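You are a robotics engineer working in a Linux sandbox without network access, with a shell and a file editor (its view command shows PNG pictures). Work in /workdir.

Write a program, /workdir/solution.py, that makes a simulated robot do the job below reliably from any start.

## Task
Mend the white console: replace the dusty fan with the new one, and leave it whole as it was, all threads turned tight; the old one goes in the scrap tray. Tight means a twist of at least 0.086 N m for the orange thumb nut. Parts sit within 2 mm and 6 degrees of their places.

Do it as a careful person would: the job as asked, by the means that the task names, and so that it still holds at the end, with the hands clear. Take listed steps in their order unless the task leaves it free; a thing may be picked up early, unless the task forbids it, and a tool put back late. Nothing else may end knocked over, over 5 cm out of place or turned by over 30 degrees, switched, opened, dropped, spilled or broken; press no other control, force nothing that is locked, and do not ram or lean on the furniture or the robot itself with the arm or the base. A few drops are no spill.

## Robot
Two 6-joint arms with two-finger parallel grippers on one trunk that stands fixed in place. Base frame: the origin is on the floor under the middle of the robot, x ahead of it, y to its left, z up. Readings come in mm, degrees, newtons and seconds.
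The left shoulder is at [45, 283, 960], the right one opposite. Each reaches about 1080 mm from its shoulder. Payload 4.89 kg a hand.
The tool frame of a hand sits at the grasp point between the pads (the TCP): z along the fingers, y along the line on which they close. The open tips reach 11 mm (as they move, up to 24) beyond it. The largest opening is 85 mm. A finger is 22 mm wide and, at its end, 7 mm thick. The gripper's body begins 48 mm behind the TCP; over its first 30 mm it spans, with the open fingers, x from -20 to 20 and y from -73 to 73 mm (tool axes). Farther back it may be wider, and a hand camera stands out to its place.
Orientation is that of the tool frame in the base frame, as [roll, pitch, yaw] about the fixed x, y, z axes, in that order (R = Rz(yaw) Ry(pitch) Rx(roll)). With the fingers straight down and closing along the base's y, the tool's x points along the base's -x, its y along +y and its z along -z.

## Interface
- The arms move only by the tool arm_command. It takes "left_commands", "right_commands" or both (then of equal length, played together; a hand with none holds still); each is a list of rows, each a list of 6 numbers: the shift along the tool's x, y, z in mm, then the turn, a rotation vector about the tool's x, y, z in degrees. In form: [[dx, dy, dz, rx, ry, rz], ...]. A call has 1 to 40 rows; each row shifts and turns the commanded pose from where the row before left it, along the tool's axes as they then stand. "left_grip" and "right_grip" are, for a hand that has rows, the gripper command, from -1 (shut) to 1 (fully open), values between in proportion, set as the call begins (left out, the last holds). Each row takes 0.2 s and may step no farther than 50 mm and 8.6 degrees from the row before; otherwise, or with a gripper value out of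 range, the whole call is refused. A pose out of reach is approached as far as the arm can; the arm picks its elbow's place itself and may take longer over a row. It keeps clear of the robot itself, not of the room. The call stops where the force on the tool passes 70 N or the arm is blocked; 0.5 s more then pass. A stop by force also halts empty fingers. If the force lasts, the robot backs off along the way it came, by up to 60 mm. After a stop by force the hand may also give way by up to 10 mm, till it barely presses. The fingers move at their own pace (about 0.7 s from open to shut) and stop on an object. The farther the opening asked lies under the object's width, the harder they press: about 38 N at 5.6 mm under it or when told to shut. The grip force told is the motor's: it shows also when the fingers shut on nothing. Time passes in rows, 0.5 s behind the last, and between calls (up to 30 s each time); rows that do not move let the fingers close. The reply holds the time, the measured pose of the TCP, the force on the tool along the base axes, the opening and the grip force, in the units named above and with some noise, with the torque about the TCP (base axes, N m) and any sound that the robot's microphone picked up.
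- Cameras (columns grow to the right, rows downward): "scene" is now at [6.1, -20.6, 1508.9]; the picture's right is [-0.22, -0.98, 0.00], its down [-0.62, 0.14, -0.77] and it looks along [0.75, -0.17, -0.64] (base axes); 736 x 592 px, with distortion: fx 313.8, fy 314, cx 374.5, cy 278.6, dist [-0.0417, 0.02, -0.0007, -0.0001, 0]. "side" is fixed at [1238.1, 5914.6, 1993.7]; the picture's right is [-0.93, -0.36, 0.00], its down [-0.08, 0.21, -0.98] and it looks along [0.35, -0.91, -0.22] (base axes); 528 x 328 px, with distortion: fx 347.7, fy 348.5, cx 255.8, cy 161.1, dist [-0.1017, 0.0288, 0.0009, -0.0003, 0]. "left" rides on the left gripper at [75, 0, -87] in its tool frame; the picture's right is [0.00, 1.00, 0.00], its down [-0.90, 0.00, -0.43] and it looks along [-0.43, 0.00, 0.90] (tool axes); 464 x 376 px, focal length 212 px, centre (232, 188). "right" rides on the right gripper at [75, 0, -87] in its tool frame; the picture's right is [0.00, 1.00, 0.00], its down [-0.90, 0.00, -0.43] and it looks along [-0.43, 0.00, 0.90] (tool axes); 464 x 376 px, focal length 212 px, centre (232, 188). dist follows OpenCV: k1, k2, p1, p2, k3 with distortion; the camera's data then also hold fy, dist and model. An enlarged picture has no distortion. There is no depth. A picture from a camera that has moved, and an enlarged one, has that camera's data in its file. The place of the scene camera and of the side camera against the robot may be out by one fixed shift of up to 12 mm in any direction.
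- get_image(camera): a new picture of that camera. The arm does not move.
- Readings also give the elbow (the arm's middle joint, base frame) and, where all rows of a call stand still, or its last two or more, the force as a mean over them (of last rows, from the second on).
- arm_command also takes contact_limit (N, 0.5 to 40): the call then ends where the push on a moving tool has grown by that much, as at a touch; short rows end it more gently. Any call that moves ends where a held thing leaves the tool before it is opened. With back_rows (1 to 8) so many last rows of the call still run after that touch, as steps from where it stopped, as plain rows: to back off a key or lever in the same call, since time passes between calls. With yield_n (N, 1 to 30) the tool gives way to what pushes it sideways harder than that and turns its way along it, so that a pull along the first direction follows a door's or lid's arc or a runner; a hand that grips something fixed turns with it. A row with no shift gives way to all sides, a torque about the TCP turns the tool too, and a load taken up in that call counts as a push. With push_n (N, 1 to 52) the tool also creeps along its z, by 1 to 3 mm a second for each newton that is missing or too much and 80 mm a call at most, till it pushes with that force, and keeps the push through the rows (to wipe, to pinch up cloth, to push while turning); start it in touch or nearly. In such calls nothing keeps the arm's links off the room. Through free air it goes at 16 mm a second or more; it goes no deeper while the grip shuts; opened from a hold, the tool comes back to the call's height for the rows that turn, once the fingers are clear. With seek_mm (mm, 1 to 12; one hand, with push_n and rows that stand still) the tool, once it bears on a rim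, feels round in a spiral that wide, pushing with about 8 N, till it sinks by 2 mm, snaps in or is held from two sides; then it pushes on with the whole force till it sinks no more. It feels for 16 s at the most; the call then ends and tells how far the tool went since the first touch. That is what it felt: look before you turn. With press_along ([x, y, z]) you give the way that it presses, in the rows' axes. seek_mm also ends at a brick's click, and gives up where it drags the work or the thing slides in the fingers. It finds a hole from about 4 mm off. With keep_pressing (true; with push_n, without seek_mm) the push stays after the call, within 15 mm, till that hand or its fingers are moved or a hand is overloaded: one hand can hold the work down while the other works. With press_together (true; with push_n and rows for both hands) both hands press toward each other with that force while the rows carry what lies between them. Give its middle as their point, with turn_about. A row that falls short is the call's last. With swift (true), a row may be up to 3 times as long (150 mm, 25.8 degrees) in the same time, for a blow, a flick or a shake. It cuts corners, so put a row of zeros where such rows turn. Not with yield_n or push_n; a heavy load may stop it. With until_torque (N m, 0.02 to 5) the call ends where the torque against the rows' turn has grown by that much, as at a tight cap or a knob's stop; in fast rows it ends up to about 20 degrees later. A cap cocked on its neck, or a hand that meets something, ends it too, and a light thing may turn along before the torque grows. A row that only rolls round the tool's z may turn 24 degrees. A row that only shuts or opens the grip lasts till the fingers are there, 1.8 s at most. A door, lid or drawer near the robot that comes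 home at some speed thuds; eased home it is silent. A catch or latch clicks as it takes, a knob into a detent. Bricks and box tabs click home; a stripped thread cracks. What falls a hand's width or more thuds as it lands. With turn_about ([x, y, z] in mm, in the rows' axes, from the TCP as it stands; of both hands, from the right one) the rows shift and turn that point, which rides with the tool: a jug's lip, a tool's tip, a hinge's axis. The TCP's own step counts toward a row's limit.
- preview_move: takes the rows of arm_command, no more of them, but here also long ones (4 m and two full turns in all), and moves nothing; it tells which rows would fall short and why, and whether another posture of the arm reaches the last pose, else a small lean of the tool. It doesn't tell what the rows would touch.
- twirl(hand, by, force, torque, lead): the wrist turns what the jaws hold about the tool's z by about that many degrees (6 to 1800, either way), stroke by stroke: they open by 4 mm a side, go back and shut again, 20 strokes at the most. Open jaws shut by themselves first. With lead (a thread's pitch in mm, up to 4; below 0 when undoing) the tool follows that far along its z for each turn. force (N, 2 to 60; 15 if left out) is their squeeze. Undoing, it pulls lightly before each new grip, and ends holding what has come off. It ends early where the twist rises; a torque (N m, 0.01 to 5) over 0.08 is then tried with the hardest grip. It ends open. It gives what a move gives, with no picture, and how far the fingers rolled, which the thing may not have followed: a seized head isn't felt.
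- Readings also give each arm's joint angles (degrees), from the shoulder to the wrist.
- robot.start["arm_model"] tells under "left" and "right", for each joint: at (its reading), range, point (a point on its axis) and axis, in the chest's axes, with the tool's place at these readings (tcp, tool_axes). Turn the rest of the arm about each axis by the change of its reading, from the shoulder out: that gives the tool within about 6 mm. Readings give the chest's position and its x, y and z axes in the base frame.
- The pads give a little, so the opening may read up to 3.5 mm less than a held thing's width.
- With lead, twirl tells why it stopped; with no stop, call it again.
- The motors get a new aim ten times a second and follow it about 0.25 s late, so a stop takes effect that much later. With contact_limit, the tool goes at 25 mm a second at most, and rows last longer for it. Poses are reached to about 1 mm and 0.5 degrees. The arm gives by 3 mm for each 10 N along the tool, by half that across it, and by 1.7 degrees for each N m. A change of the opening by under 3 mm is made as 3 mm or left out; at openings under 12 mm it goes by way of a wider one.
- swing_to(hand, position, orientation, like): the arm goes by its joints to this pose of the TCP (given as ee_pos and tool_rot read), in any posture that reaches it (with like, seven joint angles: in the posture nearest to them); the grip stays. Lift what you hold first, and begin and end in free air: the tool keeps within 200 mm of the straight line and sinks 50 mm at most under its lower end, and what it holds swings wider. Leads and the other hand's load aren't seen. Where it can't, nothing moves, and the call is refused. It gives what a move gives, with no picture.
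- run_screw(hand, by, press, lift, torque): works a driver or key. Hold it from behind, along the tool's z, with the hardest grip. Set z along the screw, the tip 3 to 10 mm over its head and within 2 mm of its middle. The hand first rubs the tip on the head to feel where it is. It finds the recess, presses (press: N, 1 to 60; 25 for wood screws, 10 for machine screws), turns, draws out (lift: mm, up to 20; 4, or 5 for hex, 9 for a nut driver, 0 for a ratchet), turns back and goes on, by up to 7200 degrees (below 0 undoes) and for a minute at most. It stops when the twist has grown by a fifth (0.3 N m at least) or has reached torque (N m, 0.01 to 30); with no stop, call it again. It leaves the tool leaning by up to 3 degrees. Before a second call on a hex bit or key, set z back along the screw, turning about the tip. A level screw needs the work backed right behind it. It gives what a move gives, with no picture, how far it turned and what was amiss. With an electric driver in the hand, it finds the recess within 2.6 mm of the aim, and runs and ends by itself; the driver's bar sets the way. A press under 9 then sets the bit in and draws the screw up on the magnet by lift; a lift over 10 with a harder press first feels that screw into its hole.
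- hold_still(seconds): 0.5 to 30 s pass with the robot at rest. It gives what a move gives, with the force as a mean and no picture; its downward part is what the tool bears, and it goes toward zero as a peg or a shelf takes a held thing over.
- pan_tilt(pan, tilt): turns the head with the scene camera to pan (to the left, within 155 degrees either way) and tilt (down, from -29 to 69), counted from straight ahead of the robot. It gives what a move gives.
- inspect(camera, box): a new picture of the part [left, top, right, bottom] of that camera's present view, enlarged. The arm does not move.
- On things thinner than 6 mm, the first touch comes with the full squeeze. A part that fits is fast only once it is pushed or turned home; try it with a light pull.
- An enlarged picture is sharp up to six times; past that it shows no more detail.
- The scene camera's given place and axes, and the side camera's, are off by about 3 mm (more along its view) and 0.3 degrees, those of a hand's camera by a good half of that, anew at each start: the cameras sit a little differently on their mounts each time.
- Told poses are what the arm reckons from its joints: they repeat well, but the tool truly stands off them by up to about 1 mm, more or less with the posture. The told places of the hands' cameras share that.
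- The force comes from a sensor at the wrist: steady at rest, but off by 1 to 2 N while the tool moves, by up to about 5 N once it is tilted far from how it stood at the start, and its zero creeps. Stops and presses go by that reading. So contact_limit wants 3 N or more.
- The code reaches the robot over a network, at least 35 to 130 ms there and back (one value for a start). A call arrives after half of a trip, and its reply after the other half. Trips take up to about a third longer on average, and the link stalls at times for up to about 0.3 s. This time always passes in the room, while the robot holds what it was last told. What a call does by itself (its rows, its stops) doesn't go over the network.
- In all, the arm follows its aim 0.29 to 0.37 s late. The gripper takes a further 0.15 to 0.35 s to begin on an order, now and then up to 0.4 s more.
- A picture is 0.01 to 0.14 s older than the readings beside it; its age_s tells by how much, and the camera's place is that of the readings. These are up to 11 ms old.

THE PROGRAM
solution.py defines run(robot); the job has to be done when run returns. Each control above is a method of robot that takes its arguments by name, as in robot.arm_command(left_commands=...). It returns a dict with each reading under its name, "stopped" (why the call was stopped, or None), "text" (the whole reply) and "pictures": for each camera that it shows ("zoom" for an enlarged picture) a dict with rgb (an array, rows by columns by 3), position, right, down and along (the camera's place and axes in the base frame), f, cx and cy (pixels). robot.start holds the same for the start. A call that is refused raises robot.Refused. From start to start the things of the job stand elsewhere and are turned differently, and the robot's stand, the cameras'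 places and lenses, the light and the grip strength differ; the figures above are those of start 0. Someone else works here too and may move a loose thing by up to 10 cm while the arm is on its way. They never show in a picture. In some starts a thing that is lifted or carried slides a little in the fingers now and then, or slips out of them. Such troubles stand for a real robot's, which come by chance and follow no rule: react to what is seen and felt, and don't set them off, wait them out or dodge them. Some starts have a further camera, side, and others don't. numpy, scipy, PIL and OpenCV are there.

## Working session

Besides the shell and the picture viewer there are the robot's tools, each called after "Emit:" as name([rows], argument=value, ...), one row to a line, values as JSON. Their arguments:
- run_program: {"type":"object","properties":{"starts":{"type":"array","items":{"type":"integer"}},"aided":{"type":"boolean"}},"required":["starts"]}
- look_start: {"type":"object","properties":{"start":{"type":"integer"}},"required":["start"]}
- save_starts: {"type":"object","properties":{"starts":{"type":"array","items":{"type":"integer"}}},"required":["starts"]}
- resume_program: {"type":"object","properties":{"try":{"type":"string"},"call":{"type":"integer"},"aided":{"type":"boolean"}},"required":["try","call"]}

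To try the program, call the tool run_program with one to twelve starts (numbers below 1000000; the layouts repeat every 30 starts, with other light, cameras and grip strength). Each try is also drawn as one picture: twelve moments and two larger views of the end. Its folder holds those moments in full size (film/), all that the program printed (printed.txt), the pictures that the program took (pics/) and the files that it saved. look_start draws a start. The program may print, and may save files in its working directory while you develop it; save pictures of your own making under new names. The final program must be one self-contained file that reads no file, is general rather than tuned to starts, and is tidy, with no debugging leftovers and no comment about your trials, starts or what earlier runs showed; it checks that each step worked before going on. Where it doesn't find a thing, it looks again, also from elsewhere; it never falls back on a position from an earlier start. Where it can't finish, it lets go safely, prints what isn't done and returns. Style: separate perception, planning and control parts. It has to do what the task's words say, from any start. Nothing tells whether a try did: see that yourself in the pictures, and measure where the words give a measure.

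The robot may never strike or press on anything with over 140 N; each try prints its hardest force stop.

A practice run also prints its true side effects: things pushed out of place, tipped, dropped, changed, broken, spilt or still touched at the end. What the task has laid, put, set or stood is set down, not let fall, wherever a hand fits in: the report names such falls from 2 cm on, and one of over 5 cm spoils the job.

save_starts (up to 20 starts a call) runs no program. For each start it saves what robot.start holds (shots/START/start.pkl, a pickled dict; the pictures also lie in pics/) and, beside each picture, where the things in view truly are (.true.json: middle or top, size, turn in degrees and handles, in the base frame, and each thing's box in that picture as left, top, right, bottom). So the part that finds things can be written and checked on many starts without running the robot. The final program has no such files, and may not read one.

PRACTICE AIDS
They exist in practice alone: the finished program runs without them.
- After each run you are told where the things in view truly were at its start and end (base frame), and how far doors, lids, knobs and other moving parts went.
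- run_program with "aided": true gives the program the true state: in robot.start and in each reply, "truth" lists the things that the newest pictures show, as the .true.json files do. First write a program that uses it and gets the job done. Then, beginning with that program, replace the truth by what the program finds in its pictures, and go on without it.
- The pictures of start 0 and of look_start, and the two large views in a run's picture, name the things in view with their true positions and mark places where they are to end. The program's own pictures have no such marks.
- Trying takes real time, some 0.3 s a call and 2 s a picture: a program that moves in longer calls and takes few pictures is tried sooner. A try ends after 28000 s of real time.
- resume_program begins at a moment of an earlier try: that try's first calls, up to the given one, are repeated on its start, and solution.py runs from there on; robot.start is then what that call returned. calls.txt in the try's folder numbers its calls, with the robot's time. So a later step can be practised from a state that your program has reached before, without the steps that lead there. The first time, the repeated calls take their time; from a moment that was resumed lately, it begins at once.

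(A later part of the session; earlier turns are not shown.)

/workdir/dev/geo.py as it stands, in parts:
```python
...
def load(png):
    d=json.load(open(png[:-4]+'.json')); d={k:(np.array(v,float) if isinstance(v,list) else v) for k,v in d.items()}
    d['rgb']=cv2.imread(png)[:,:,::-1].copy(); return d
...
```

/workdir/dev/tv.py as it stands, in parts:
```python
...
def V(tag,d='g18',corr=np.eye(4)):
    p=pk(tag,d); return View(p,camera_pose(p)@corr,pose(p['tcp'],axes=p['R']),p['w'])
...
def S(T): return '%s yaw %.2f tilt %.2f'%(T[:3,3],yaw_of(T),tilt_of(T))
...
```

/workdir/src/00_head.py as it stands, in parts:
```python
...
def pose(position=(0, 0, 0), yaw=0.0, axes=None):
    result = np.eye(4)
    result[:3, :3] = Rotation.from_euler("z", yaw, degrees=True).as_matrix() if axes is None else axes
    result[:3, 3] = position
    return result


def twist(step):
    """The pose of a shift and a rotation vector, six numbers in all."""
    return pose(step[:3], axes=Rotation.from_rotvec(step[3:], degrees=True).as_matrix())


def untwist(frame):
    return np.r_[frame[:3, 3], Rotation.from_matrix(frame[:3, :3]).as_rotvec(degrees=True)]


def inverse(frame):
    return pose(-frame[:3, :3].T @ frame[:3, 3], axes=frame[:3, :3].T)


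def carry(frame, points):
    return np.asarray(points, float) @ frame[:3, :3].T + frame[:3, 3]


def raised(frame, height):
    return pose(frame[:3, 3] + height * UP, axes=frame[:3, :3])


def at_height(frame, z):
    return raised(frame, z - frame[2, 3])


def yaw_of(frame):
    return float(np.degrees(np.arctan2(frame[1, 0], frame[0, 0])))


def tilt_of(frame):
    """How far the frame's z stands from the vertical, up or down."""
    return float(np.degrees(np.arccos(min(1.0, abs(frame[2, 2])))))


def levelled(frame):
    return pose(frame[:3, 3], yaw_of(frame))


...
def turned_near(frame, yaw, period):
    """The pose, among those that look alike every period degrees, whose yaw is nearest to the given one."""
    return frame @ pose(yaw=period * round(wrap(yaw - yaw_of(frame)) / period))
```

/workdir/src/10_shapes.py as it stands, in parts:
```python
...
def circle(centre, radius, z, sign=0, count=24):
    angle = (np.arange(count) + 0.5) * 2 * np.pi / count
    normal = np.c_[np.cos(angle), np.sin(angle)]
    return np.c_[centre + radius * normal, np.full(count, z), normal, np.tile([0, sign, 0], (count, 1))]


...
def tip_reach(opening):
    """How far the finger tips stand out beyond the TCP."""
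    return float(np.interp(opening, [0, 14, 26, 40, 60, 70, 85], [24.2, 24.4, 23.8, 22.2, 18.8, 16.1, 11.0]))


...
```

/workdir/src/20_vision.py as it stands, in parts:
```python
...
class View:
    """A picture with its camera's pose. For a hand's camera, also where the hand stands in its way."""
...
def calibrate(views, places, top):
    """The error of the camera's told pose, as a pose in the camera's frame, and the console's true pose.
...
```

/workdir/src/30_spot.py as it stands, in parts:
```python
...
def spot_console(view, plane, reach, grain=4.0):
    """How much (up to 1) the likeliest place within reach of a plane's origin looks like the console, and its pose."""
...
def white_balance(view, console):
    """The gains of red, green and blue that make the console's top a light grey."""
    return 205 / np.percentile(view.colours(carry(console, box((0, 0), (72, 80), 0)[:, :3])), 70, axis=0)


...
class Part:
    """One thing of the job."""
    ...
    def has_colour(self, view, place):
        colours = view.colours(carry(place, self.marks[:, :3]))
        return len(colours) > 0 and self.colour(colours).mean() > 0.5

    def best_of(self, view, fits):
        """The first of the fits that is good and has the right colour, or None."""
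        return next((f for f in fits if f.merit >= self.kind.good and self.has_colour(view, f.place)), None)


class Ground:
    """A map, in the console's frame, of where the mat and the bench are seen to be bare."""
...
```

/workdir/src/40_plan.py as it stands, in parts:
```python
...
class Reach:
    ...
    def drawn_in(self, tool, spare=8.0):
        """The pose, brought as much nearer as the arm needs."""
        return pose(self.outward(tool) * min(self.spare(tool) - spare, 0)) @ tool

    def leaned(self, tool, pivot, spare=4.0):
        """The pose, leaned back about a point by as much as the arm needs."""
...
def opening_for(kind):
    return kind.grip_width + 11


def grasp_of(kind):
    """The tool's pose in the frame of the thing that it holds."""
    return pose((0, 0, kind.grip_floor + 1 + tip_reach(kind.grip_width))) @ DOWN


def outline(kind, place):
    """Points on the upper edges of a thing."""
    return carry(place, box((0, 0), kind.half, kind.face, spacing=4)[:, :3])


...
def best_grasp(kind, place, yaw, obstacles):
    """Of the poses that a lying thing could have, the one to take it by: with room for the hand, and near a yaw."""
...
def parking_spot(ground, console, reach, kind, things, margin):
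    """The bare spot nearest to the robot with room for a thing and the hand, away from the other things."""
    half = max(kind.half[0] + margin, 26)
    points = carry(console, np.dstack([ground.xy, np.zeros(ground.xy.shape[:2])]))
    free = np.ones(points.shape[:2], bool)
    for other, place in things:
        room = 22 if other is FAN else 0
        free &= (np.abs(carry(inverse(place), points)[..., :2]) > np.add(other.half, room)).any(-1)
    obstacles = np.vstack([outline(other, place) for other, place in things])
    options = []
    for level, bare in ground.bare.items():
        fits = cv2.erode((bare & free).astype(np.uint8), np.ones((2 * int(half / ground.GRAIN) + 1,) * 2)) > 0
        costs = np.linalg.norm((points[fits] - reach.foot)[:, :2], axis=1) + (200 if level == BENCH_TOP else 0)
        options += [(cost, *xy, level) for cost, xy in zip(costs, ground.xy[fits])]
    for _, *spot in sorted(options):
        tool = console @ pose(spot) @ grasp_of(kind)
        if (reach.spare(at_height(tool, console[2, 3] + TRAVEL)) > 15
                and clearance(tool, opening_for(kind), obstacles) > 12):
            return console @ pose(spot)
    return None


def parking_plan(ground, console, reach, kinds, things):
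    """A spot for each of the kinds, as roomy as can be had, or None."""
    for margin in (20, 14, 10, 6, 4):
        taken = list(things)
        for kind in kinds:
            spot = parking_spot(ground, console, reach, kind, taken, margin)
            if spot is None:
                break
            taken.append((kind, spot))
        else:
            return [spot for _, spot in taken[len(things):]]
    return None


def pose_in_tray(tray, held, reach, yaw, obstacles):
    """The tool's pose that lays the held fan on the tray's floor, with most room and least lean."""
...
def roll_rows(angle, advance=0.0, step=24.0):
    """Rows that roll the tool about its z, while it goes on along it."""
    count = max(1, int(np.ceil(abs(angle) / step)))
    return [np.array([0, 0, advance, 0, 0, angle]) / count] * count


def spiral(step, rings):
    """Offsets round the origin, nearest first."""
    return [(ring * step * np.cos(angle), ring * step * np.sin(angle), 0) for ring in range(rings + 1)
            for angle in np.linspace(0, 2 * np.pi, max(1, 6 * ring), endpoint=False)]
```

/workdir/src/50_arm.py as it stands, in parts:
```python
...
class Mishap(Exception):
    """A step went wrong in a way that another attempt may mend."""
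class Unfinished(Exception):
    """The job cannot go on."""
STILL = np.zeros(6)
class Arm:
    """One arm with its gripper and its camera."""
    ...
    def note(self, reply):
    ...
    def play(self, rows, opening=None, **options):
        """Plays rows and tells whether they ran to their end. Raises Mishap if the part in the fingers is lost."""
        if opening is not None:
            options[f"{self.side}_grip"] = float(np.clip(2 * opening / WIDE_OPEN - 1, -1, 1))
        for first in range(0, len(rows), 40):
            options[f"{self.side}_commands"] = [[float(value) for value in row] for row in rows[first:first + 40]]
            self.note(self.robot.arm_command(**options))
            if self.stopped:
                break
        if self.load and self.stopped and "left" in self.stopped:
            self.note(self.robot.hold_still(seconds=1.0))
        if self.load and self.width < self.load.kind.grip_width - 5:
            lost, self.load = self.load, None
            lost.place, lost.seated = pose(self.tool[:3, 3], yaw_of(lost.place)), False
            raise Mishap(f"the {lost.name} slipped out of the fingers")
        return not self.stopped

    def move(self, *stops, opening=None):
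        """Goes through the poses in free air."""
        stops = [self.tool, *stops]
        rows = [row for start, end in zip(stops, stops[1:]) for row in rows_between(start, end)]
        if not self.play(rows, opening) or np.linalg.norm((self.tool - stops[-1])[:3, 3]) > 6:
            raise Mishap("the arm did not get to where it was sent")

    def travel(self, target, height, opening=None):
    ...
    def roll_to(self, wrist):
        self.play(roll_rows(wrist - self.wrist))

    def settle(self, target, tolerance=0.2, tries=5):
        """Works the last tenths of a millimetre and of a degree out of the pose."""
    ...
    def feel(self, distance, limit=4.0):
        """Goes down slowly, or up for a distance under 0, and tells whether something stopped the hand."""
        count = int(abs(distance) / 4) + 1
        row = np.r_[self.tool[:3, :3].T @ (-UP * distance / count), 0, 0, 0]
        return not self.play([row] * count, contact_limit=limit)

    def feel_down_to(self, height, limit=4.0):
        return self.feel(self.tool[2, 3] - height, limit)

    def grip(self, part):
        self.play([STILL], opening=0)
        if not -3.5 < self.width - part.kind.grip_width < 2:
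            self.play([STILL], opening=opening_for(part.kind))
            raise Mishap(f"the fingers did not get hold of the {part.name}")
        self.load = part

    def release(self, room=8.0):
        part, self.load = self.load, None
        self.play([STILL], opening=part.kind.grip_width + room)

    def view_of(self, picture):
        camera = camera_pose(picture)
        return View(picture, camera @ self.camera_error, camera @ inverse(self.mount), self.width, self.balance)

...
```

```bash
cd /workdir && python3 - <<'EOF'
s=open('src/50_arm.py').read()
s=s.replace('''        if self.load and self.stopped and "left" in self.stopped:
            self.note(self.robot.hold_still(seconds=1.0))
''','')
s=s.replace('''> 6:
            raise Mishap("the arm did not''','''> 6:
            self.play([STILL] * 3)
            raise Mishap("the arm did not''')
open('src/50_arm.py','w').write(s)
EOF
cat > src/60_job.py <<'EOF'
# ======================================================================================================
# The job
# ======================================================================================================

USUAL_TOP = 818.0           # about the height of the console's top on a work bench: where the search begins
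REST = (400.0, 640.0, 1150.0)   # where the left hand waits
TIGHT = 0.13                # N m; the job asks for 0.086 at least
STROKE = 2 * WRIST_STOP
ATTEMPTS = 5
HELD = np.array([10, 0.3, 3.0, 0.3, 2.0, 0.4])      # the slack of a thing between the pads
HELD_ROUND = np.array([10, 0.3, 0.5, 0.3, 0.5, 10])
TILTED = np.array([10, 10, 8.0, 15.0, 15.0, 10])


class Job:
    def __init__(self, robot):
        self.robot = robot
        self.arm = Arm(robot, "right")
        self.console = None
        self.ground = Ground()
        self.spots = {}
        self.held = None    # the pose of the held part in the tool's frame
        blades = circle((0, 0), 12, 12)
        self.hatch = Part("hatch", HATCH, is_grey, box((0, 0), (60, 60), 6), raised(pose(), HATCH_SEAT), 6)
        self.filter = Part("dust filter", FILTER, is_grey, box((0, 0), (40, 40), 6), raised(pose(), FILTER_SEAT), 12)
        self.guard = Part("guard", GUARD, is_grey, circle((0, 0), 4, 10), raised(pose(), GUARD_SEAT), 10)
        self.old_fan = Part("dusty fan", FAN, is_brown, blades, raised(pose(), FAN_SEAT), 25)
        self.new_fan = Part("new fan", FAN, is_blue, blades, raised(pose(), FAN_SEAT), 25)
        self.nuts = [Part(f"{which} nut", NUT, is_orange, circle((0, 0), 5, 10), rim=8) for which in ("first", "second")]
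        self.tray = Part("scrap tray", TRAY, is_red, box((0, 0), (45, 40), TRAY_FLOOR))
        self.parts = [self.hatch, self.filter, *self.nuts, self.guard, self.old_fan, self.new_fan, self.tray]
        for part in (self.hatch, self.filter, *self.nuts, self.guard, self.old_fan):
            part.seated = True

    def steps(self):
        """The job as a list of what is to be done, the method that does it, and that method's arguments."""
        stack = [self.hatch, self.filter, *self.nuts, self.guard]
        return [("find the console", self.find_console), ("look over the bench", self.survey),
                *[(f"take out the {part.name}", self.lay_aside, part) for part in stack],
                ("put the dusty fan in the scrap tray", self.scrap, self.old_fan),
                *[(f"fit the {part.name}", self.put_back, part) for part in [self.new_fan, *stack[::-1]]],
                ("check the work", self.check)]

    def attempt(self, method, *arguments):
        for _ in range(ATTEMPTS):
            try:
                return method(*arguments)
            except Mishap as mishap:
                reason = str(mishap)
                print(f"Trying again: {reason}.")
        raise Unfinished(reason)

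    # ---- Getting about

    @property
    def top(self):
        return self.console[2, 3]

    def travel(self, target, opening=None):
        self.arm.travel(target, self.top + TRAVEL, opening)

    def hover(self, place, height=TRAVEL):
        """Brings the open hand over a place, as near as it reaches."""
        tool = self.arm.reach.drawn_in(at_height(levelled(place), self.top + height) @ DOWN)
        self.travel(tool, None if self.arm.load else WIDE_OPEN)

    def things(self, but=None):
        """The kinds and places of the console and of what lies about it."""
        return [(CONSOLE, self.console)] + [(part.kind, part.place) for part in self.parts if part is not but
                                            and part is not self.arm.load and not part.seated and part.place is not None]

    def obstacles(self, but=None):
        return np.vstack([outline(kind, place) for kind, place in self.things(but)])

    # ---- Finding the console

    def console_guesses(self):
        """Places that look like the console, in the first pictures and then in new ones from elsewhere."""
        plane = pose((550, -150, USUAL_TOP))
        pictures = self.robot.start["pictures"]
        other = Arm(self.robot, "left")
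        views = [View(pictures["scene"]), self.arm.view_of(pictures["right"]), other.view_of(pictures["left"])]
        other.travel(pose(REST) @ DOWN, REST[2])
        for bearing in (0, 45, -45, 20):
            guesses = sorted((spot_console(view, plane, 650) for view in views), key=lambda guess: -guess[0])
            yield from (place for likeness, place in guesses if likeness > 0.35)
            station = at_height(pose(self.arm.reach.foot, bearing) @ pose((550, 0, 0)), USUAL_TOP + 220)
            self.arm.travel(station @ DOWN, station[2, 3], WIDE_OPEN)
            views = [self.arm.look(), View(self.robot.get_image(camera="scene")["pictures"]["scene"])]

    def find_console(self):
        for guess in self.console_guesses():
            outward = self.arm.reach.outward(guess)
            self.console = turned_near(guess, np.degrees(np.arctan2(outward[1], outward[0])) - 90, 180)
            self.hover(self.console @ pose((-80, 0, 0)), OVERVIEW)
            view = self.arm.look()
            likeness, place = max((spot_console(view, raised(self.console, height), 60, 2.5)
                                   for height in range(-36, 37, 12)), key=lambda guess: guess[0])
            if likeness > 0.5:
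                self.console = turned_near(place, yaw_of(self.console), 180)
                self.arm.balance = white_balance(view, self.console)
                if self.measure_console():
                    return
        raise Unfinished("the console is not to be seen")

    def measure_console(self):
        """Finds the console's exact pose and the camera's error, by a touch and by pictures from two sides."""
        self.hover(self.console, TRAVEL + 25)
        self.arm.travel(self.console @ pose((-95, 0, TRAVEL)) @ DOWN, self.top + TRAVEL + 25, 14)
        if not self.arm.feel_down_to(self.top):
            return False
        self.console = at_height(self.console, self.arm.tool[2, 3] - tip_reach(self.arm.width))
        views, places = [], []
        for turn in (180, 0):
            self.hover(self.console @ pose(yaw=turn), TRAVEL + 12)
            views.append(self.arm.look())
            guesses = [raised(self.console, height) for height in (-4, -2, 0, 2, 4)]
            found = locate(views[-1], CLOSED_CONSOLE, guesses, 12, 4, FREE, count=2)[0]
            if found.merit < CLOSED_CONSOLE.good:
                return False
            places.append(found.place)
        self.arm.camera_error, self.console = calibrate(views, places, self.top)
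        return True

    def sight_console(self, view):
        """Follows the console in the little play that its cradle leaves it."""
        if self.arm.load:
            view.screens = [(view.tool @ self.held, self.arm.load.kind.body)]
        found = locate(view, CONSOLE, [self.console], 2, 1, LYING, count=1)[0]
        view.screens = []
        if found.merit >= CONSOLE.good:
            self.console = found.place

    # ---- Finding the other things

    def levels(self, part):
        """The heights, from the console's top, on which a loose part may lie."""
        return (BOARD_TOP,) if part is self.tray else (BOARD_TOP, BENCH_TOP, 0.0)

    def stations(self):
        return [self.console @ pose((x, y, 0)) for x, y in ((-130, 0), (-390, -50), (260, 0), (-260, 90), (0, -120))]

    def spot(self, view, part):
        """The likely places of a part in a picture taken from high up."""
        below = at_height(pose(view.camera[:3, 3] + 90 * view.camera[:3, 2], yaw_of(self.console)), self.top)
        fits = locate(view, part.kind, [raised(below, level) for level in self.levels(part)], 260, 180, FREE)
        return [f.place for f in fits if f.merit > part.kind.good - 0.2 and part.has_colour(view, f.place)]

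    def survey(self):
        """Finds the new fan, the tray, and spots for the parts that are to come out."""
        stack = [self.hatch, self.filter, self.guard, *self.nuts]
        wanted = [part for part in stack if part.seated or part is self.arm.load]
        self.ground = Ground()
        for station in self.stations():
            self.hover(station, OVERVIEW)
            view = self.arm.look()
            self.ground.add(view, self.console)
            for part in (self.new_fan, self.tray):
                if part.place is None:
                    part.place = next(iter(self.spot(view, part)), None)
            spots = parking_plan(self.ground, self.console, self.arm.reach, [part.kind for part in wanted], self.things())
            if spots and self.new_fan.place is not None and self.tray.place is not None:
                self.spots.update(zip(wanted, spots))
                return
        raise Unfinished("the new fan, the scrap tray or room for the parts is not to be seen")

    def examine(self, part, guess):
        """The exact place of a loose part that lies about at a guess, or None."""
        kind = part.kind
        guess = best_grasp(kind, guess, yaw_of(self.console), self.obstacles(part))
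        self.hover(pose(guess[:3, 3], yaw_of(self.console)) if part is self.tray else guess)
        view = self.arm.look(carry(guess, kind.corners + 14 * np.sign(kind.corners * [1, 1, 0])))
        found = part.best_of(view, locate(view, kind, [guess], 10, 8, FREE))
        if found is None or tilt_of(found.place) > 3:
            middle = at_height(levelled(guess), self.top + (BOARD_TOP + BENCH_TOP) / 2 + 4)
            tilts = [middle @ twist(np.r_[0, 0, 0, 15 * np.cos(way), 15 * np.sin(way), 0])
                     for way in np.arange(8) * np.pi / 4]
            found = part.best_of(view, locate(view, kind, [guess, middle, *tilts], 14, 12, TILTED, count=2))
        return None if found is None else found.place

    def guesses(self, part):
        """Where a loose part may be: where it last was, and then where it shows from high up."""
        yield part.place
        for station in [pose(part.place[:3, 3], yaw_of(self.console)), *self.stations()]:
            self.hover(station, OVERVIEW)
            yield from self.spot(self.arm.look(), part)[:2]

    def find(self, part):
        for guess in self.guesses(part):
            place = self.examine(part, turned_near(guess, yaw_of(part.place), part.kind.period))
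            if place is not None:
                part.place = place
                return
        raise Unfinished(f"the {part.name} is not to be seen")

    def sight_in_console(self, part):
        """The pose of a part that lies about in its seat, or None."""
        self.hover(self.console)
        view = self.arm.look()
        self.sight_console(view)
        if part.kind is NUT and part.seat is None:
            self.assign_studs(view)
        seat = self.console @ part.seat
        if part.kind.radius < 50:
            view = self.arm.look(carry(seat, part.kind.corners * [1.3, 1.3, 1]))
        found = part.best_of(view, locate(view, part.kind, [seat], 3, 4, LYING if part.kind is NUT else FREE))
        return None if found is None else found.place

    def assign_studs(self, view):
        seats = [pose((x, y, NUT_SEAT)) for x, y in product((-STUD_PITCH, STUD_PITCH), repeat=2)]
        seats = [seat for seat in seats if self.nuts[0].has_colour(view, self.console @ seat)]
        if len(seats) != len(self.nuts):
            raise Mishap("the two thumb nuts are not to be seen")
        for nut, seat in zip(self.nuts, seats):
            nut.seat = seat

    # ---- Taking and laying down

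    def take(self, part):
        """Gets a part into the fingers and lifts it clear, wherever it is."""
        if self.arm.load is part:
            return
        if not part.seated:
            self.find(part)
            part.place = best_grasp(part.kind, part.place, yaw_of(self.console), self.obstacles(part))
        else:
            seen = self.sight_in_console(part)
            if seen is None:
                raise Mishap(f"the {part.name} is not to be seen in the console")
            part.place = self.console @ part.seat
            part.place[:2, 3] = seen[:2, 3]
        if part.seated and part.kind is NUT:
            self.unscrew(part)
        else:
            self.close_on(part)
        if self.arm.feel(-(part.rim + 2 if part.seated else 4), limit=12):
            self.arm.release()
            raise Mishap(f"the {part.name} is stuck")
        part.seated = False
        self.arm.move(self.arm.reach.drawn_in(at_height(self.arm.tool, self.top + TRAVEL), 4))

    def reach_round(self, part, grasp):
        """Brings the open fingers down on both sides of a part."""
        above = grasp @ pose((0, 0, grasp_of(part.kind)[2, 3] - tip_reach(part.kind.grip_width) - part.kind.height - 4))
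        above = raised(grasp, part.kind.height - part.kind.grip_floor + 4)
        self.travel(above, opening_for(part.kind))
        self.arm.settle(above, 0.3 if part.seated or part.kind is NUT else 0.8)
        if self.arm.feel_down_to(grasp[2, 3], limit=6) and self.arm.tool[2, 3] > grasp[2, 3] + 2.5:
            raise Mishap(f"something is in the way of the fingers at the {part.name}")

    def close_on(self, part):
        grasp = self.arm.reach.leaned(part.place @ grasp_of(part.kind), part.place[:3, 3])
        if grasp is None:
            raise Unfinished(f"the {part.name} is out of reach")
        self.reach_round(part, grasp)
        self.arm.grip(part)
        self.held = inverse(self.arm.tool) @ part.place
        self.held[1, 3] = 0

    def measure_held(self, view=None):
        """Finds how the part sits in the fingers, and tells how far that is from what was thought."""
        part = self.arm.load
        guess = self.arm.tool @ self.held
        if view is None or part.kind.radius < 50:
            view = self.arm.look(carry(guess, part.kind.corners + 5 * np.sign(part.kind.corners * [1, 1, 0])))
        guess = view.tool @ self.held
        found = part.best_of(view, locate(view, part.kind, [guess], 2, 3, HELD_ROUND if part.kind.round_grip else HELD))
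        if found is None:
            found = part.best_of(view, locate(view, part.kind, [raised(guess, -drop) for drop in (0, 3, 6)], 10, 15, FREE))
        if found is None:
            raise Mishap(f"the {part.name} is not to be made out in the fingers")
        self.held = inverse(view.tool) @ found.place

    def set_down(self, tool):
        """Lowers the held part until it stands, about where the tool has this pose, and lets go of it."""
        part = self.arm.load
        self.travel(raised(tool, 30))
        touched = self.arm.feel_down_to(tool[2, 3] - 5)
        if not touched or self.arm.tool[2, 3] > tool[2, 3] + 9:
            return False
        part.place = at_height(levelled(self.arm.tool @ self.held), (tool @ self.held)[2, 3])
        self.arm.release(6 if part is self.old_fan else 11)
        self.arm.move(self.arm.reach.drawn_in(raised(self.arm.tool, 30), 2))
        return True

    def lay_aside(self, part):
        self.take(part)
        if not self.set_down(self.spots[part] @ inverse(self.held)):
            self.survey()
            raise Mishap(f"the spot for the {part.name} is not free")

    def scrap(self, part):
        self.take(part)
        self.find(self.tray)
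        tool = pose_in_tray(levelled(self.tray.place), self.held, self.arm.reach, yaw_of(self.console), self.obstacles())
        if tool is None:
            raise Unfinished("the scrap tray is out of reach")
        if not self.set_down(tool):
            raise Mishap("the dusty fan did not come to lie on the tray's floor")

    # ---- Fitting

    def lower_into_seat(self, part, stop):
        """Lowers the held part until it lies within a little of stop mm over its seat."""
        self.travel(at_height(self.console @ part.seat @ inverse(self.held), self.top + TRAVEL))
        view = self.arm.look()
        self.measure_held(view)
        self.sight_console(view)
        seat = self.console @ part.seat
        if part.kind is NUT:
            self.arm.roll_to(-WRIST_STOP)
            seat = seat @ pose(yaw=yaw_of(self.arm.tool @ self.held) - yaw_of(seat))
        for offset in spiral(0.6, 1):
            tool = seat @ pose(offset) @ inverse(self.held)
            self.arm.move(raised(tool, part.rim + 2))
            self.arm.settle(raised(tool, part.rim + 2))
            if self.arm.feel_down_to(tool[2, 3] + stop - 3) and self.arm.tool[2, 3] < tool[2, 3] + stop + 2:
                return
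        raise Mishap(f"the {part.name} does not go into its seat")

    def put_back(self, part):
        self.take(part)
        if part.kind is NUT:
            self.lower_into_seat(part, 4)
            self.screw_on(part)
        else:
            self.lower_into_seat(part, 0)
            self.arm.release()
        part.seated = True
        seen = self.sight_in_console(part)
        error = None if seen is None else untwist(inverse(self.console @ part.seat) @ seen)
        if error is None or np.hypot(*error[:2]) > 1.8 or error[2] > 2.2:
            raise Mishap(f"the {part.name} does not sit right")

    # ---- The thumb nuts

    def holds_fast(self, rest):
        """Tries the held nut with a light pull. rest is the force that the free hand reads."""
        self.arm.play([[0, 0, -2.5, 0, 0, 0], STILL, STILL, STILL])
        return rest - self.arm.lift > 3

    def unscrew(self, nut):
        """Ends with the nut off its thread and in the fingers."""
        self.hover(nut.place)
        self.arm.roll_to(WRIST_STOP)
        self.reach_round(nut, pose(nut.place[:3, 3], yaw_of(self.arm.tool @ DOWN)) @ grasp_of(NUT))
        rest, rise = self.arm.lift, THREAD_PITCH * STROKE / 360
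        for stroke in range(14):
            self.arm.play([STILL, *roll_rows(-STROKE, -rise)], opening=0)
            if self.arm.width < NUT.grip_width - 3.5:
                raise Mishap(f"the fingers did not get hold of the {nut.name}")
            if not self.holds_fast(rest):
                self.arm.load, self.held = nut, inverse(grasp_of(NUT))
                return
            self.arm.play([STILL, *roll_rows(STROKE, 2.5)], opening=NUT.grip_width + 8)
        raise Unfinished(f"the {nut.name} does not come off")

    def screw_on(self, nut):
        """Turns the nut that rests on its stud down until it is tight, and lets go of it."""
        fall = THREAD_PITCH * STROKE / 360
        self.arm.play([[0, 0, 1, 0, 0, 0]])
        for stroke in range(12):
            ran_free = self.arm.play([STILL, *roll_rows(WRIST_STOP - self.arm.wrist, fall)], opening=0, until_torque=0.06)
            self.arm.load = None
            self.arm.play([STILL, *roll_rows(-WRIST_STOP - self.arm.wrist)], opening=NUT.grip_width + 8)
            if not ran_free and self.tighten():
                return
        raise Mishap(f"the {nut.name} does not get tight")

    def tighten(self):
        """Turns the nut slowly, and tells whether the twist rose to what is wanted."""
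        self.arm.play([STILL] * 3, opening=0)
        tight = not self.arm.play(roll_rows(90, step=4), until_torque=TIGHT)
        self.arm.play([STILL], opening=NUT.grip_width + 8)
        return tight

    # ---- The end

    def check(self):
        self.find(self.old_fan)
        self.find(self.tray)
        if (np.abs((inverse(self.tray.place) @ self.old_fan.place)[:2, 3]) > 30).any():
            self.scrap(self.old_fan)

    def stand_clear(self):
        self.hover(self.console @ pose((-130, 0, 0)), OVERVIEW)


def run(robot):
    job = Job(robot)
    steps = job.steps()
    for index, (_, *step) in enumerate(steps):
        try:
            job.attempt(*step)
        except (Unfinished, robot.Refused) as trouble:
            print(f"Stopped: {trouble}. Not done: {'; '.join(name for name, *_ in steps[index:])}.")
            break
    job.stand_clear()
EOF
cat > dev/debug.py <<'EOF'


# ---- development only
import pickle as _pk, os as _os, traceback as _tb, time as _time
_log = open("log.txt", "w", buffering=1); _n = [0]; _t = [0]; _calls = [0]
np.set_printoptions(precision=2, suppress=True, linewidth=200)
def _S(T): return '%s y%.2f t%.2f' % (T[:3, 3], yaw_of(T), tilt_of(T))
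_J = [None]
def _C(T):
    j = _J[0]
    return _S(T if j is None or j.console is None else inverse(j.console) @ T)
def L(*a): print(*a, file=_log)
class _Robot:
    def __init__(s, r): s.r = r; s.start = r.start; s.Refused = r.Refused
    def __getattr__(s, n):
        f = getattr(s.r, n)
        def call(**k):
            rep = f(**k); _calls[0] += 1
            if 't' in rep: _t[0] = rep['t']
            if 'right_ee_pos' in rep:
                rows = k.get('right_commands', [])
                T = pose(rep['right_ee_pos'], axes=Rotation.from_euler('xyz', rep['right_tool_rot'], degrees=True).as_matrix())
                extra = [l for l in rep['text'].split('\n') if not l.startswith(('t:', 'left_', 'right_', 'chest', 'head pan', 'stopped in row'))]
                L('  #%d t%.0f %s n%d %s' % (_calls[0], rep['t'], '' if n == 'arm_command' else n, len(rows), {a[-6:]: round(b, 2) for a, b in k.items() if not isinstance(b, (list, str))}),
                  _C(T @ DOWN), 'j%.0f' % rep['right_joint angles'][-1], 'F', rep['right_contact_force'], 'Tz', rep['right_ft_torque'][2], 'w', rep['right_width'], rep['right_finger_force'], (rep['stopped'] or '')[:150], *extra)
            return rep
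        return call
_look = Arm.look
def look(self, points=None):
    v = _look(self, points); _n[0] += 1; v.n = _n[0]
    j = _J[0]
    _pk.dump(dict(v.__dict__, rgb=np.clip(v.rgb, 0, 255).astype(np.uint8), console=j.console, held=j.held, load=self.load and self.load.name), open('v%03d.pkl' % v.n, 'wb'))
    L('  #%d view %d%s' % (_calls[0], v.n, '' if points is None else ' zoom'))
    return v
Arm.look = look
_locate = locate
_names = {id(globals()[n]): n for n in 'HATCH FILTER GUARD FAN NUT TRAY CONSOLE CLOSED_CONSOLE'.split()}
def locate(view, kind, guesses, *a, **k):
    t = _time.process_time(); fs = _locate(view, kind, guesses, *a, **k)
    _pk.dump((getattr(view, 'n', 0), _names[id(kind)], guesses, a, k, [(f.place, f.quality, f.seen) for f in fs], view.screens), open('fits.pkl', 'ab'))
    L('    fit v%d %s' % (getattr(view, 'n', 0), _names[id(kind)]), _C(fs[0].place), 'vs guess', untwist(inverse(guesses[0]) @ fs[0].place), 'q', [round(f.merit, 2) for f in fs[:4]], 'seen %.2f' % fs[0].seen, '%.1fs' % (_time.process_time() - t))
    return fs
def _trace(name):
    f = getattr(Job, name)
    def g(self, *a, **k):
        L('%s %s t%.0f #%d' % (name, ' '.join(x.name for x in a if isinstance(x, Part)), _t[0], _calls[0]))
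        try: r = f(self, *a, **k)
        except (Mishap, Unfinished) as e:
            L('!!', name, type(e).__name__, e); raise
        if name == 'measure_console': L('   console', _S(self.console), 'cam', untwist(self.arm.camera_error), 'bal', self.arm.balance)
        if name == 'survey': L('   ', [(p.name, _C(s)) for p, s in self.spots.items()], _C(self.tray.place), _C(self.new_fan.place))
        if name in ('measure_held', 'close_on'): L('    held', untwist(grasp_of(self.arm.load.kind) @ self.held))
        return r
    setattr(Job, name, g)
for _name in 'find_console measure_console survey find take close_on measure_held set_down lay_aside scrap lower_into_seat put_back unscrew screw_on tighten check'.split():
    if hasattr(Job, _name): _trace(_name)
_init = Job.__init__
def _i(self, robot): _J[0] = self; _init(self, robot)
Job.__init__ = _i
_run = run
def run(robot):
    try: _run(_Robot(robot))
    except Exception: _tb.print_exc(); _tb.print_exc(file=_log)
    print('time', _t[0], 'calls', _calls[0], 'views', _n[0])
EOF
cat > dev/build.sh <<'EOF'
#!/bin/sh
cd /workdir
cat src/[0-9]*.py > solution.py
[ "$1" = clean ] || cat dev/debug.py >> solution.py
python3 -m py_compile solution.py && python3 -m pyflakes solution.py 2>/dev/null | head -20
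wc -l solution.py
EOF
chmod +x dev/build.sh; dev/build.sh
cat > /tmp/t6.py <<'EOF'
exec(open('dev/tv.py').read())
cal=pickle.load(open('dev/cal.pkl','rb'))
class R: pass
for d,s in (('g18',18),('g12',12)):
    r=R(); r.start=pickle.load(open(f'shots/{s}/start.pkl','rb')); j=Job(r); corr,j.console=cal[d]
    for t in ('over1','over2'):
        v=V(t,d,corr); bal=white_balance(V('over1',d,corr),j.console); v.rgb*=bal
        t0=time.time(); print([(round(a,2),S(inverse(j.console)@b)) for a,b in (spot_console(v,raised(j.console,h),60,2.5) for h in (-24,-12,0,12,24))],time.time()-t0)
        j.ground.add(v,j.console)
        for p in (j.new_fan,j.tray):
            t0=time.time(); c=j.spot(v,p); print(t,p.name,[S(inverse(j.console)@x) for x in c],time.time()-t0)
            if p.place is None and c: p.place=c[0]
        t0=time.time(); sp=parking_plan(j.ground,j.console,j.arm.reach,[HATCH,FILTER,GUARD,NUT,NUT],j.things()); print(sp and [S(inverse(j.console)@x) for x in sp],time.time()-t0)
    t0=time.time(); T=pose_in_tray(levelled(j.tray.place),inverse(grasp_of(FAN)),j.arm.reach,yaw_of(j.console),j.obstacles()); print(S(inverse(j.tray.place)@T@DOWN),time.time()-t0)
EOF
python3 /tmp/t6.py
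```

```text
1293 solution.py
[(0.36, '[ 27.48   0.02 -24.  ] yaw 177.00 tilt 0.00'), (0.48, '[  9.99   0.01 -12.  ] yaw 177.00 tilt 0.00'), (0.62, '[-2.5  0.   0. ] yaw 0.00 tilt 0.00'), (0.55, '[-12.49  -0.01  12.  ] yaw 0.00 tilt 0.00'), (0.41, '[-17.48  -5.02  24.  ] yaw 0.00 tilt 0.00')] 1.9929802417755127
over1 new fan ['[-233.23 -114.74  -68.52] yaw -33.19 tilt 0.83', '[-233.17 -114.61  -68.18] yaw -33.21 tilt 0.78', '[-228.45 -117.68  -74.  ] yaw -42.36 tilt 4.17', '[-233.45 -114.95  -78.7 ] yaw 48.86 tilt 1.61', '[-229.11 -113.61  -67.06] yaw -43.96 tilt 2.69', '[-234.44 -110.95  -67.09] yaw -24.39 tilt 1.56'] 0.9051799774169922
over1 scrap tray ['[-216.     93.62  -66.76] yaw -0.10 tilt 0.67', '[-216.     93.62  -66.76] yaw -0.10 tilt 0.67', '[-218.71   93.84  -67.15] yaw 0.20 tilt 1.19'] 0.29223132133483887
None 0.0497286319732666
[(0.28, '[ 24.98   2.52 -24.  ] yaw 3.00 tilt 0.00'), (0.29, '[  9.99   2.51 -12.  ] yaw 3.00 tilt 0.00'), (0.27, '[-5.  -2.5  0. ] yaw 0.00 tilt 0.00'), (0.22, '[-19.99  -2.51  12.  ] yaw 0.00 tilt 0.00'), (0.16, '[-34.98  -0.02  24.  ] yaw 0.00 tilt 0.00')] 1.9839770793914795
over2 new fan ['[-230.63 -115.67  -72.73] yaw -33.38 tilt 0.52', '[-231.12 -115.42  -71.82] yaw -33.33 tilt 0.47', '[-236.32 -111.89  -76.02] yaw -34.01 tilt 1.03', '[-237.42 -111.43  -71.72] yaw -33.49 tilt 0.22', '[-230.91 -115.8   -75.01] yaw -30.04 tilt 3.99', '[-234.61 -111.49  -68.52] yaw -23.81 tilt 2.64'] 0.8884391784667969
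over2 scrap tray ['[-224.32   93.69  -68.16] yaw 0.33 tilt 1.13', '[-224.37   93.7   -68.16] yaw 0.35 tilt 1.18', '[-217.77   92.79  -66.54] yaw 0.44 tilt 0.87'] 0.28826022148132324
None 0.04817605018615723
[ 0.01  0.29 26.8 ] yaw -0.00 tilt 0.62 0.022926807403564453
[(0.33, '[ 22.44 -22.48 -24.  ] yaw 90.00 tilt 0.00'), (0.41, '[  9.97   0.01 -12.  ] yaw 177.00 tilt 0.00'), (0.55, '[0. 0. 0.] yaw 0.00 tilt 0.00'), (0.52, '[-12.47  -0.01  12.  ] yaw 0.00 tilt 0.00'), (0.4, '[-17.44  -5.02  24.  ] yaw 0.00 tilt 0.00')] 1.9090640544891357
over1 new fan ['[-268.58  -70.11  -66.54] yaw -29.73 tilt 1.23', '[-268.64  -70.41  -67.38] yaw -29.63 tilt 1.12', '[-271.61  -72.23  -73.66] yaw -31.45 tilt 4.41', '[-264.45  -68.65  -65.32] yaw -20.55 tilt 0.67', '[-264.38  -69.81  -75.28] yaw -18.33 tilt 1.15', '[-256.9   -53.32    2.37] yaw -30.01 tilt 2.12'] 0.8368852138519287
over1 scrap tray ['[-214.81   94.59  -66.27] yaw -0.16 tilt 0.94', '[-214.81   94.58  -66.27] yaw -0.16 tilt 0.93', '[-214.81   94.59  -66.27] yaw -0.16 tilt 0.94'] 0.2883145809173584
None 0.04847836494445801
[(0.3, '[ 27.44   5.02 -24.  ] yaw 3.00 tilt 0.00'), (0.32, '[ 12.47   2.51 -12.  ] yaw 0.00 tilt 0.00'), (0.31, '[-2.5 -0.   0. ] yaw 0.00 tilt 0.00'), (0.27, '[-17.47  -0.01  12.  ] yaw 0.00 tilt 0.00'), (0.19, '[-32.44  -0.02  24.  ] yaw 0.00 tilt 0.00')] 1.929419755935669
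over2 new fan ['[-266.98  -70.56  -71.89] yaw -29.48 tilt 0.71', '[-267.34  -70.44  -71.07] yaw -29.45 tilt 0.88', '[-267.3   -70.45  -71.2 ] yaw -29.46 tilt 0.86', '[-265.84  -71.15  -72.98] yaw -30.63 tilt 10.70', '[-267.09  -70.71  -70.45] yaw -31.00 tilt 10.73', '[-266.32  -68.46  -75.54] yaw -21.54 tilt 3.08'] 0.8787295818328857
over2 scrap tray ['[-223.57   95.27  -66.52] yaw 0.42 tilt 1.50', '[-223.62   95.4   -66.75] yaw 0.52 tilt 1.66', '[-219.28   95.5   -66.9 ] yaw -0.06 tilt 1.61'] 0.2946288585662842
None 0.04843616485595703
[  0.14 -11.59  26.98] yaw 90.00 tilt 0.93 0.03184819221496582
```

```bash
cd /workdir && sed -i 's/if likeness > 0.5:/if likeness > 0.4:/' src/60_job.py && cat > /tmp/t7.py <<'EOF'
exec(open('dev/tv.py').read())
cal=pickle.load(open('dev/cal.pkl','rb'))
class R: pass
for d,s in (('g18',18),('g12',12)):
    r=R(); r.start=pickle.load(open(f'shots/{s}/start.pkl','rb')); j=Job(r); corr,j.console=cal[d]
    for t in ('over1','over2'):
        v=V(t,d,corr); bal=white_balance(V('over1',d,corr),j.console); v.rgb*=bal
        j.ground.add(v,j.console)
        for p in (j.new_fan,j.tray):
            c=j.spot(v,p)
            if p.place is None and c: p.place=c[0]
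    b=j.ground.bare[BENCH_TOP]; xy=j.ground.xy
    for u in (-500,-480,-440,-400,-370): 
        m=b&(xy[...,0]==u-u%4); print(u, xy[m][:,1].min() if m.any() else None, xy[m][:,1].max() if m.any() else None)
    m=b&(xy[...,1]==0); print(xy[m][:,0].min(),xy[m][:,0].max())
    for margin in (10,6,4):
        taken=j.things()
        for k in (HATCH,FILTER,GUARD,NUT,NUT):
            sp=parking_spot(j.ground,j.console,j.arm.reach,k,taken,margin); print(margin,None if sp is None else (inverse(j.console)@sp)[:3,3],end='; ')
            if sp is not None: taken.append((k,sp))
        print()
EOF
python3 /tmp/t7.py
```

```text
-500 None None
-480 -184.0 80.0
-440 -184.0 80.0
-400 -184.0 80.0
-370 -184.0 80.0
-492.0 -360.0
10 None; 10 None; 10 [-300.  -16.  -68.]; 10 [-164.  -56.  -68.]; 10 [-200.  -32.  -68.]; 
6 None; 6 [-424. -120.  -78.]; 6 [-180.  -24.  -68.]; 6 [-316.  -80.  -68.]; 6 [-288.  -40.  -68.]; 
4 None; 4 [-420. -124.  -78.]; 4 [-176.  -36.  -68.]; 4 [-316.  -80.  -68.]; 4 [-232.  -16.  -68.]; 
-500 None None
-480 -184.0 80.0
-440 -184.0 80.0
-400 -184.0 80.0
-370 -184.0 84.0
-492.0 -360.0
10 None; 10 None; 10 [-400. -144.  -78.]; 10 [-176.  -84.  -68.]; 10 [-172.  -36.  -68.]; 
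6 None; 6 [-424. -120.  -78.]; 6 [-396.  -24.  -78.]; 6 [-176.  -84.  -68.]; 6 [-172.  -36.  -68.]; 
4 None; 4 [-420. -124.  -78.]; 4 [-180.  -12.  -68.]; 4 [-176.  -84.  -68.]; 4 [-300.   24.  -68.]; 
```

```bash
cd /workdir && python3 - <<'EOF'
s=open('src/40_plan.py').read()
s=s.replace("room = 22 if other is FAN else 0","room = 22 if other is FAN else 8")
s=s.replace("for margin in (20, 14, 10, 6, 4):","for margin in (16, 8, 4, 0):")
s=s.replace("2 * int(half / ground.GRAIN) + 1","2 * round(half / ground.GRAIN) + 1")
open('src/40_plan.py','w').write(s)
s=open('src/60_job.py').read()
s=s.replace('''        above = grasp @ pose((0, 0, grasp_of(part.kind)[2, 3] - tip_reach(part.kind.grip_width) - part.kind.height - 4))
''','')
open('src/60_job.py','w').write(s)
s=open('dev/debug.py').read()
s=s.replace('''            return rep
''','''            for x in rep.get('truth') or []:
                if 'centre' in x and any(w in x['name'] for w in ('fan', 'nut', 'guard', 'filter', 'tray', 'white')):
                    key = (x['name'], tuple(x['centre']), x.get('yaw'), x.get('tilt'))
                    if key not in _seen:
                        _seen.add(key); j = _J[0]
                        T = pose((*x['centre'][:2], x['foot_top_z'][0]), x.get('yaw') or 0)
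                        L('      TRUE', x['name'], _C(T), 'tilt', x.get('tilt'), {a: b for a, b in x.items() if a not in ('name', 'centre', 'yaw', 'tilt', 'foot_top_z', 'size', 'box')})
            return rep
''').replace("_J = [None]","_J = [None]; _seen = set()")
open('dev/debug.py','w').write(s)
EOF
dev/build.sh
```

```text
1299 solution.py
```

Emit:
run_program(starts=[0], aided=true)

```text
start 0: the program ran to its end; ended at 341 s after 193 calls; force stops 0; side effects: gc fan worn is still touched; picture: runs/013_start0/film.png
truly, at the start (base frame, mm): new fan middle [489.0, -18.0, 757.0], turned -169.0 degrees; fan hatch middle [711.0, -110.0, 821.0], turned -45.0 degrees; scrap top [626.0, 110.0, 754.0], turned -45.0 degrees; yellow small plug middle [534.0, 252.0, 749.0], turned 135.0 degrees; blue flat plug middle [512.0, 285.0, 749.0], turned 135.0 degrees; purple small plug middle [478.0, 304.0, 749.0], turned 135.0 degrees; scrap tray middle [626.0, 110.0, 762.0], turned -45.0 degrees; red flat plug middle [457.0, 337.0, 749.0], turned 135.0 degrees; yellow lead middle [633.0, 352.0, 747.0]; blue lead middle [614.0, 386.0, 747.0]; purple lead middle [578.0, 404.0, 747.0]; green small plug middle [423.0, 357.0, 749.0], turned 135.0 degrees; lead mat middle [582.0, 408.0, 742.0], turned -45.0 degrees; red lead middle [559.0, 438.0, 747.0]; white console middle [711.0, -110.0, 784.0], turned -45.0 degrees; green lead middle [523.0, 457.0, 747.0]
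truly, at the end (base frame, mm): new fan middle [489.0, -18.0, 757.0], turned -169.0 degrees; fan guard middle [489.0, 95.0, 755.0], turned -45.0 degrees; dust filter middle [408.0, 192.0, 747.0], turned -45.0 degrees; orange thumb nut middle [575.0, -13.0, 755.0], turned -68.0 degrees; orange thumb nut middle [403.0, -26.0, 745.0], turned -66.0 degrees; fan hatch middle [866.0, -316.0, 759.0], turned -45.0 degrees; dusty fan middle [618.0, -19.0, 959.0], turned -45.0 degrees; scrap top [626.0, 110.0, 754.0], turned -45.0 degrees; white console middle [711.0, -110.0, 784.0], turned -45.0 degrees; scrap tray middle [626.0, 110.0, 762.0], turned -45.0 degrees; console work board middle [732.0, -88.0, 749.0], turned -45.0 degrees; yellow small plug middle [534.0, 252.0, 749.0], turned 135.0 degrees; blue flat plug middle [512.0, 285.0, 749.0], turned 135.0 degrees; console leaflet middle [942.0, 198.0, 873.0], turned -48.0 degrees; purple small plug middle [478.0, 304.0, 749.0], turned 135.0 degrees; yellow lead middle [633.0, 352.0, 747.0]
Stopped: the scrap tray is not to be seen. Not done: put the dusty fan in the scrap tray; fit the new fan; fit the guard; fit the second nut; fit the first nut; fit the dust filter; fit the hatch; check the work.
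time 340.6 calls 193 views 29
```

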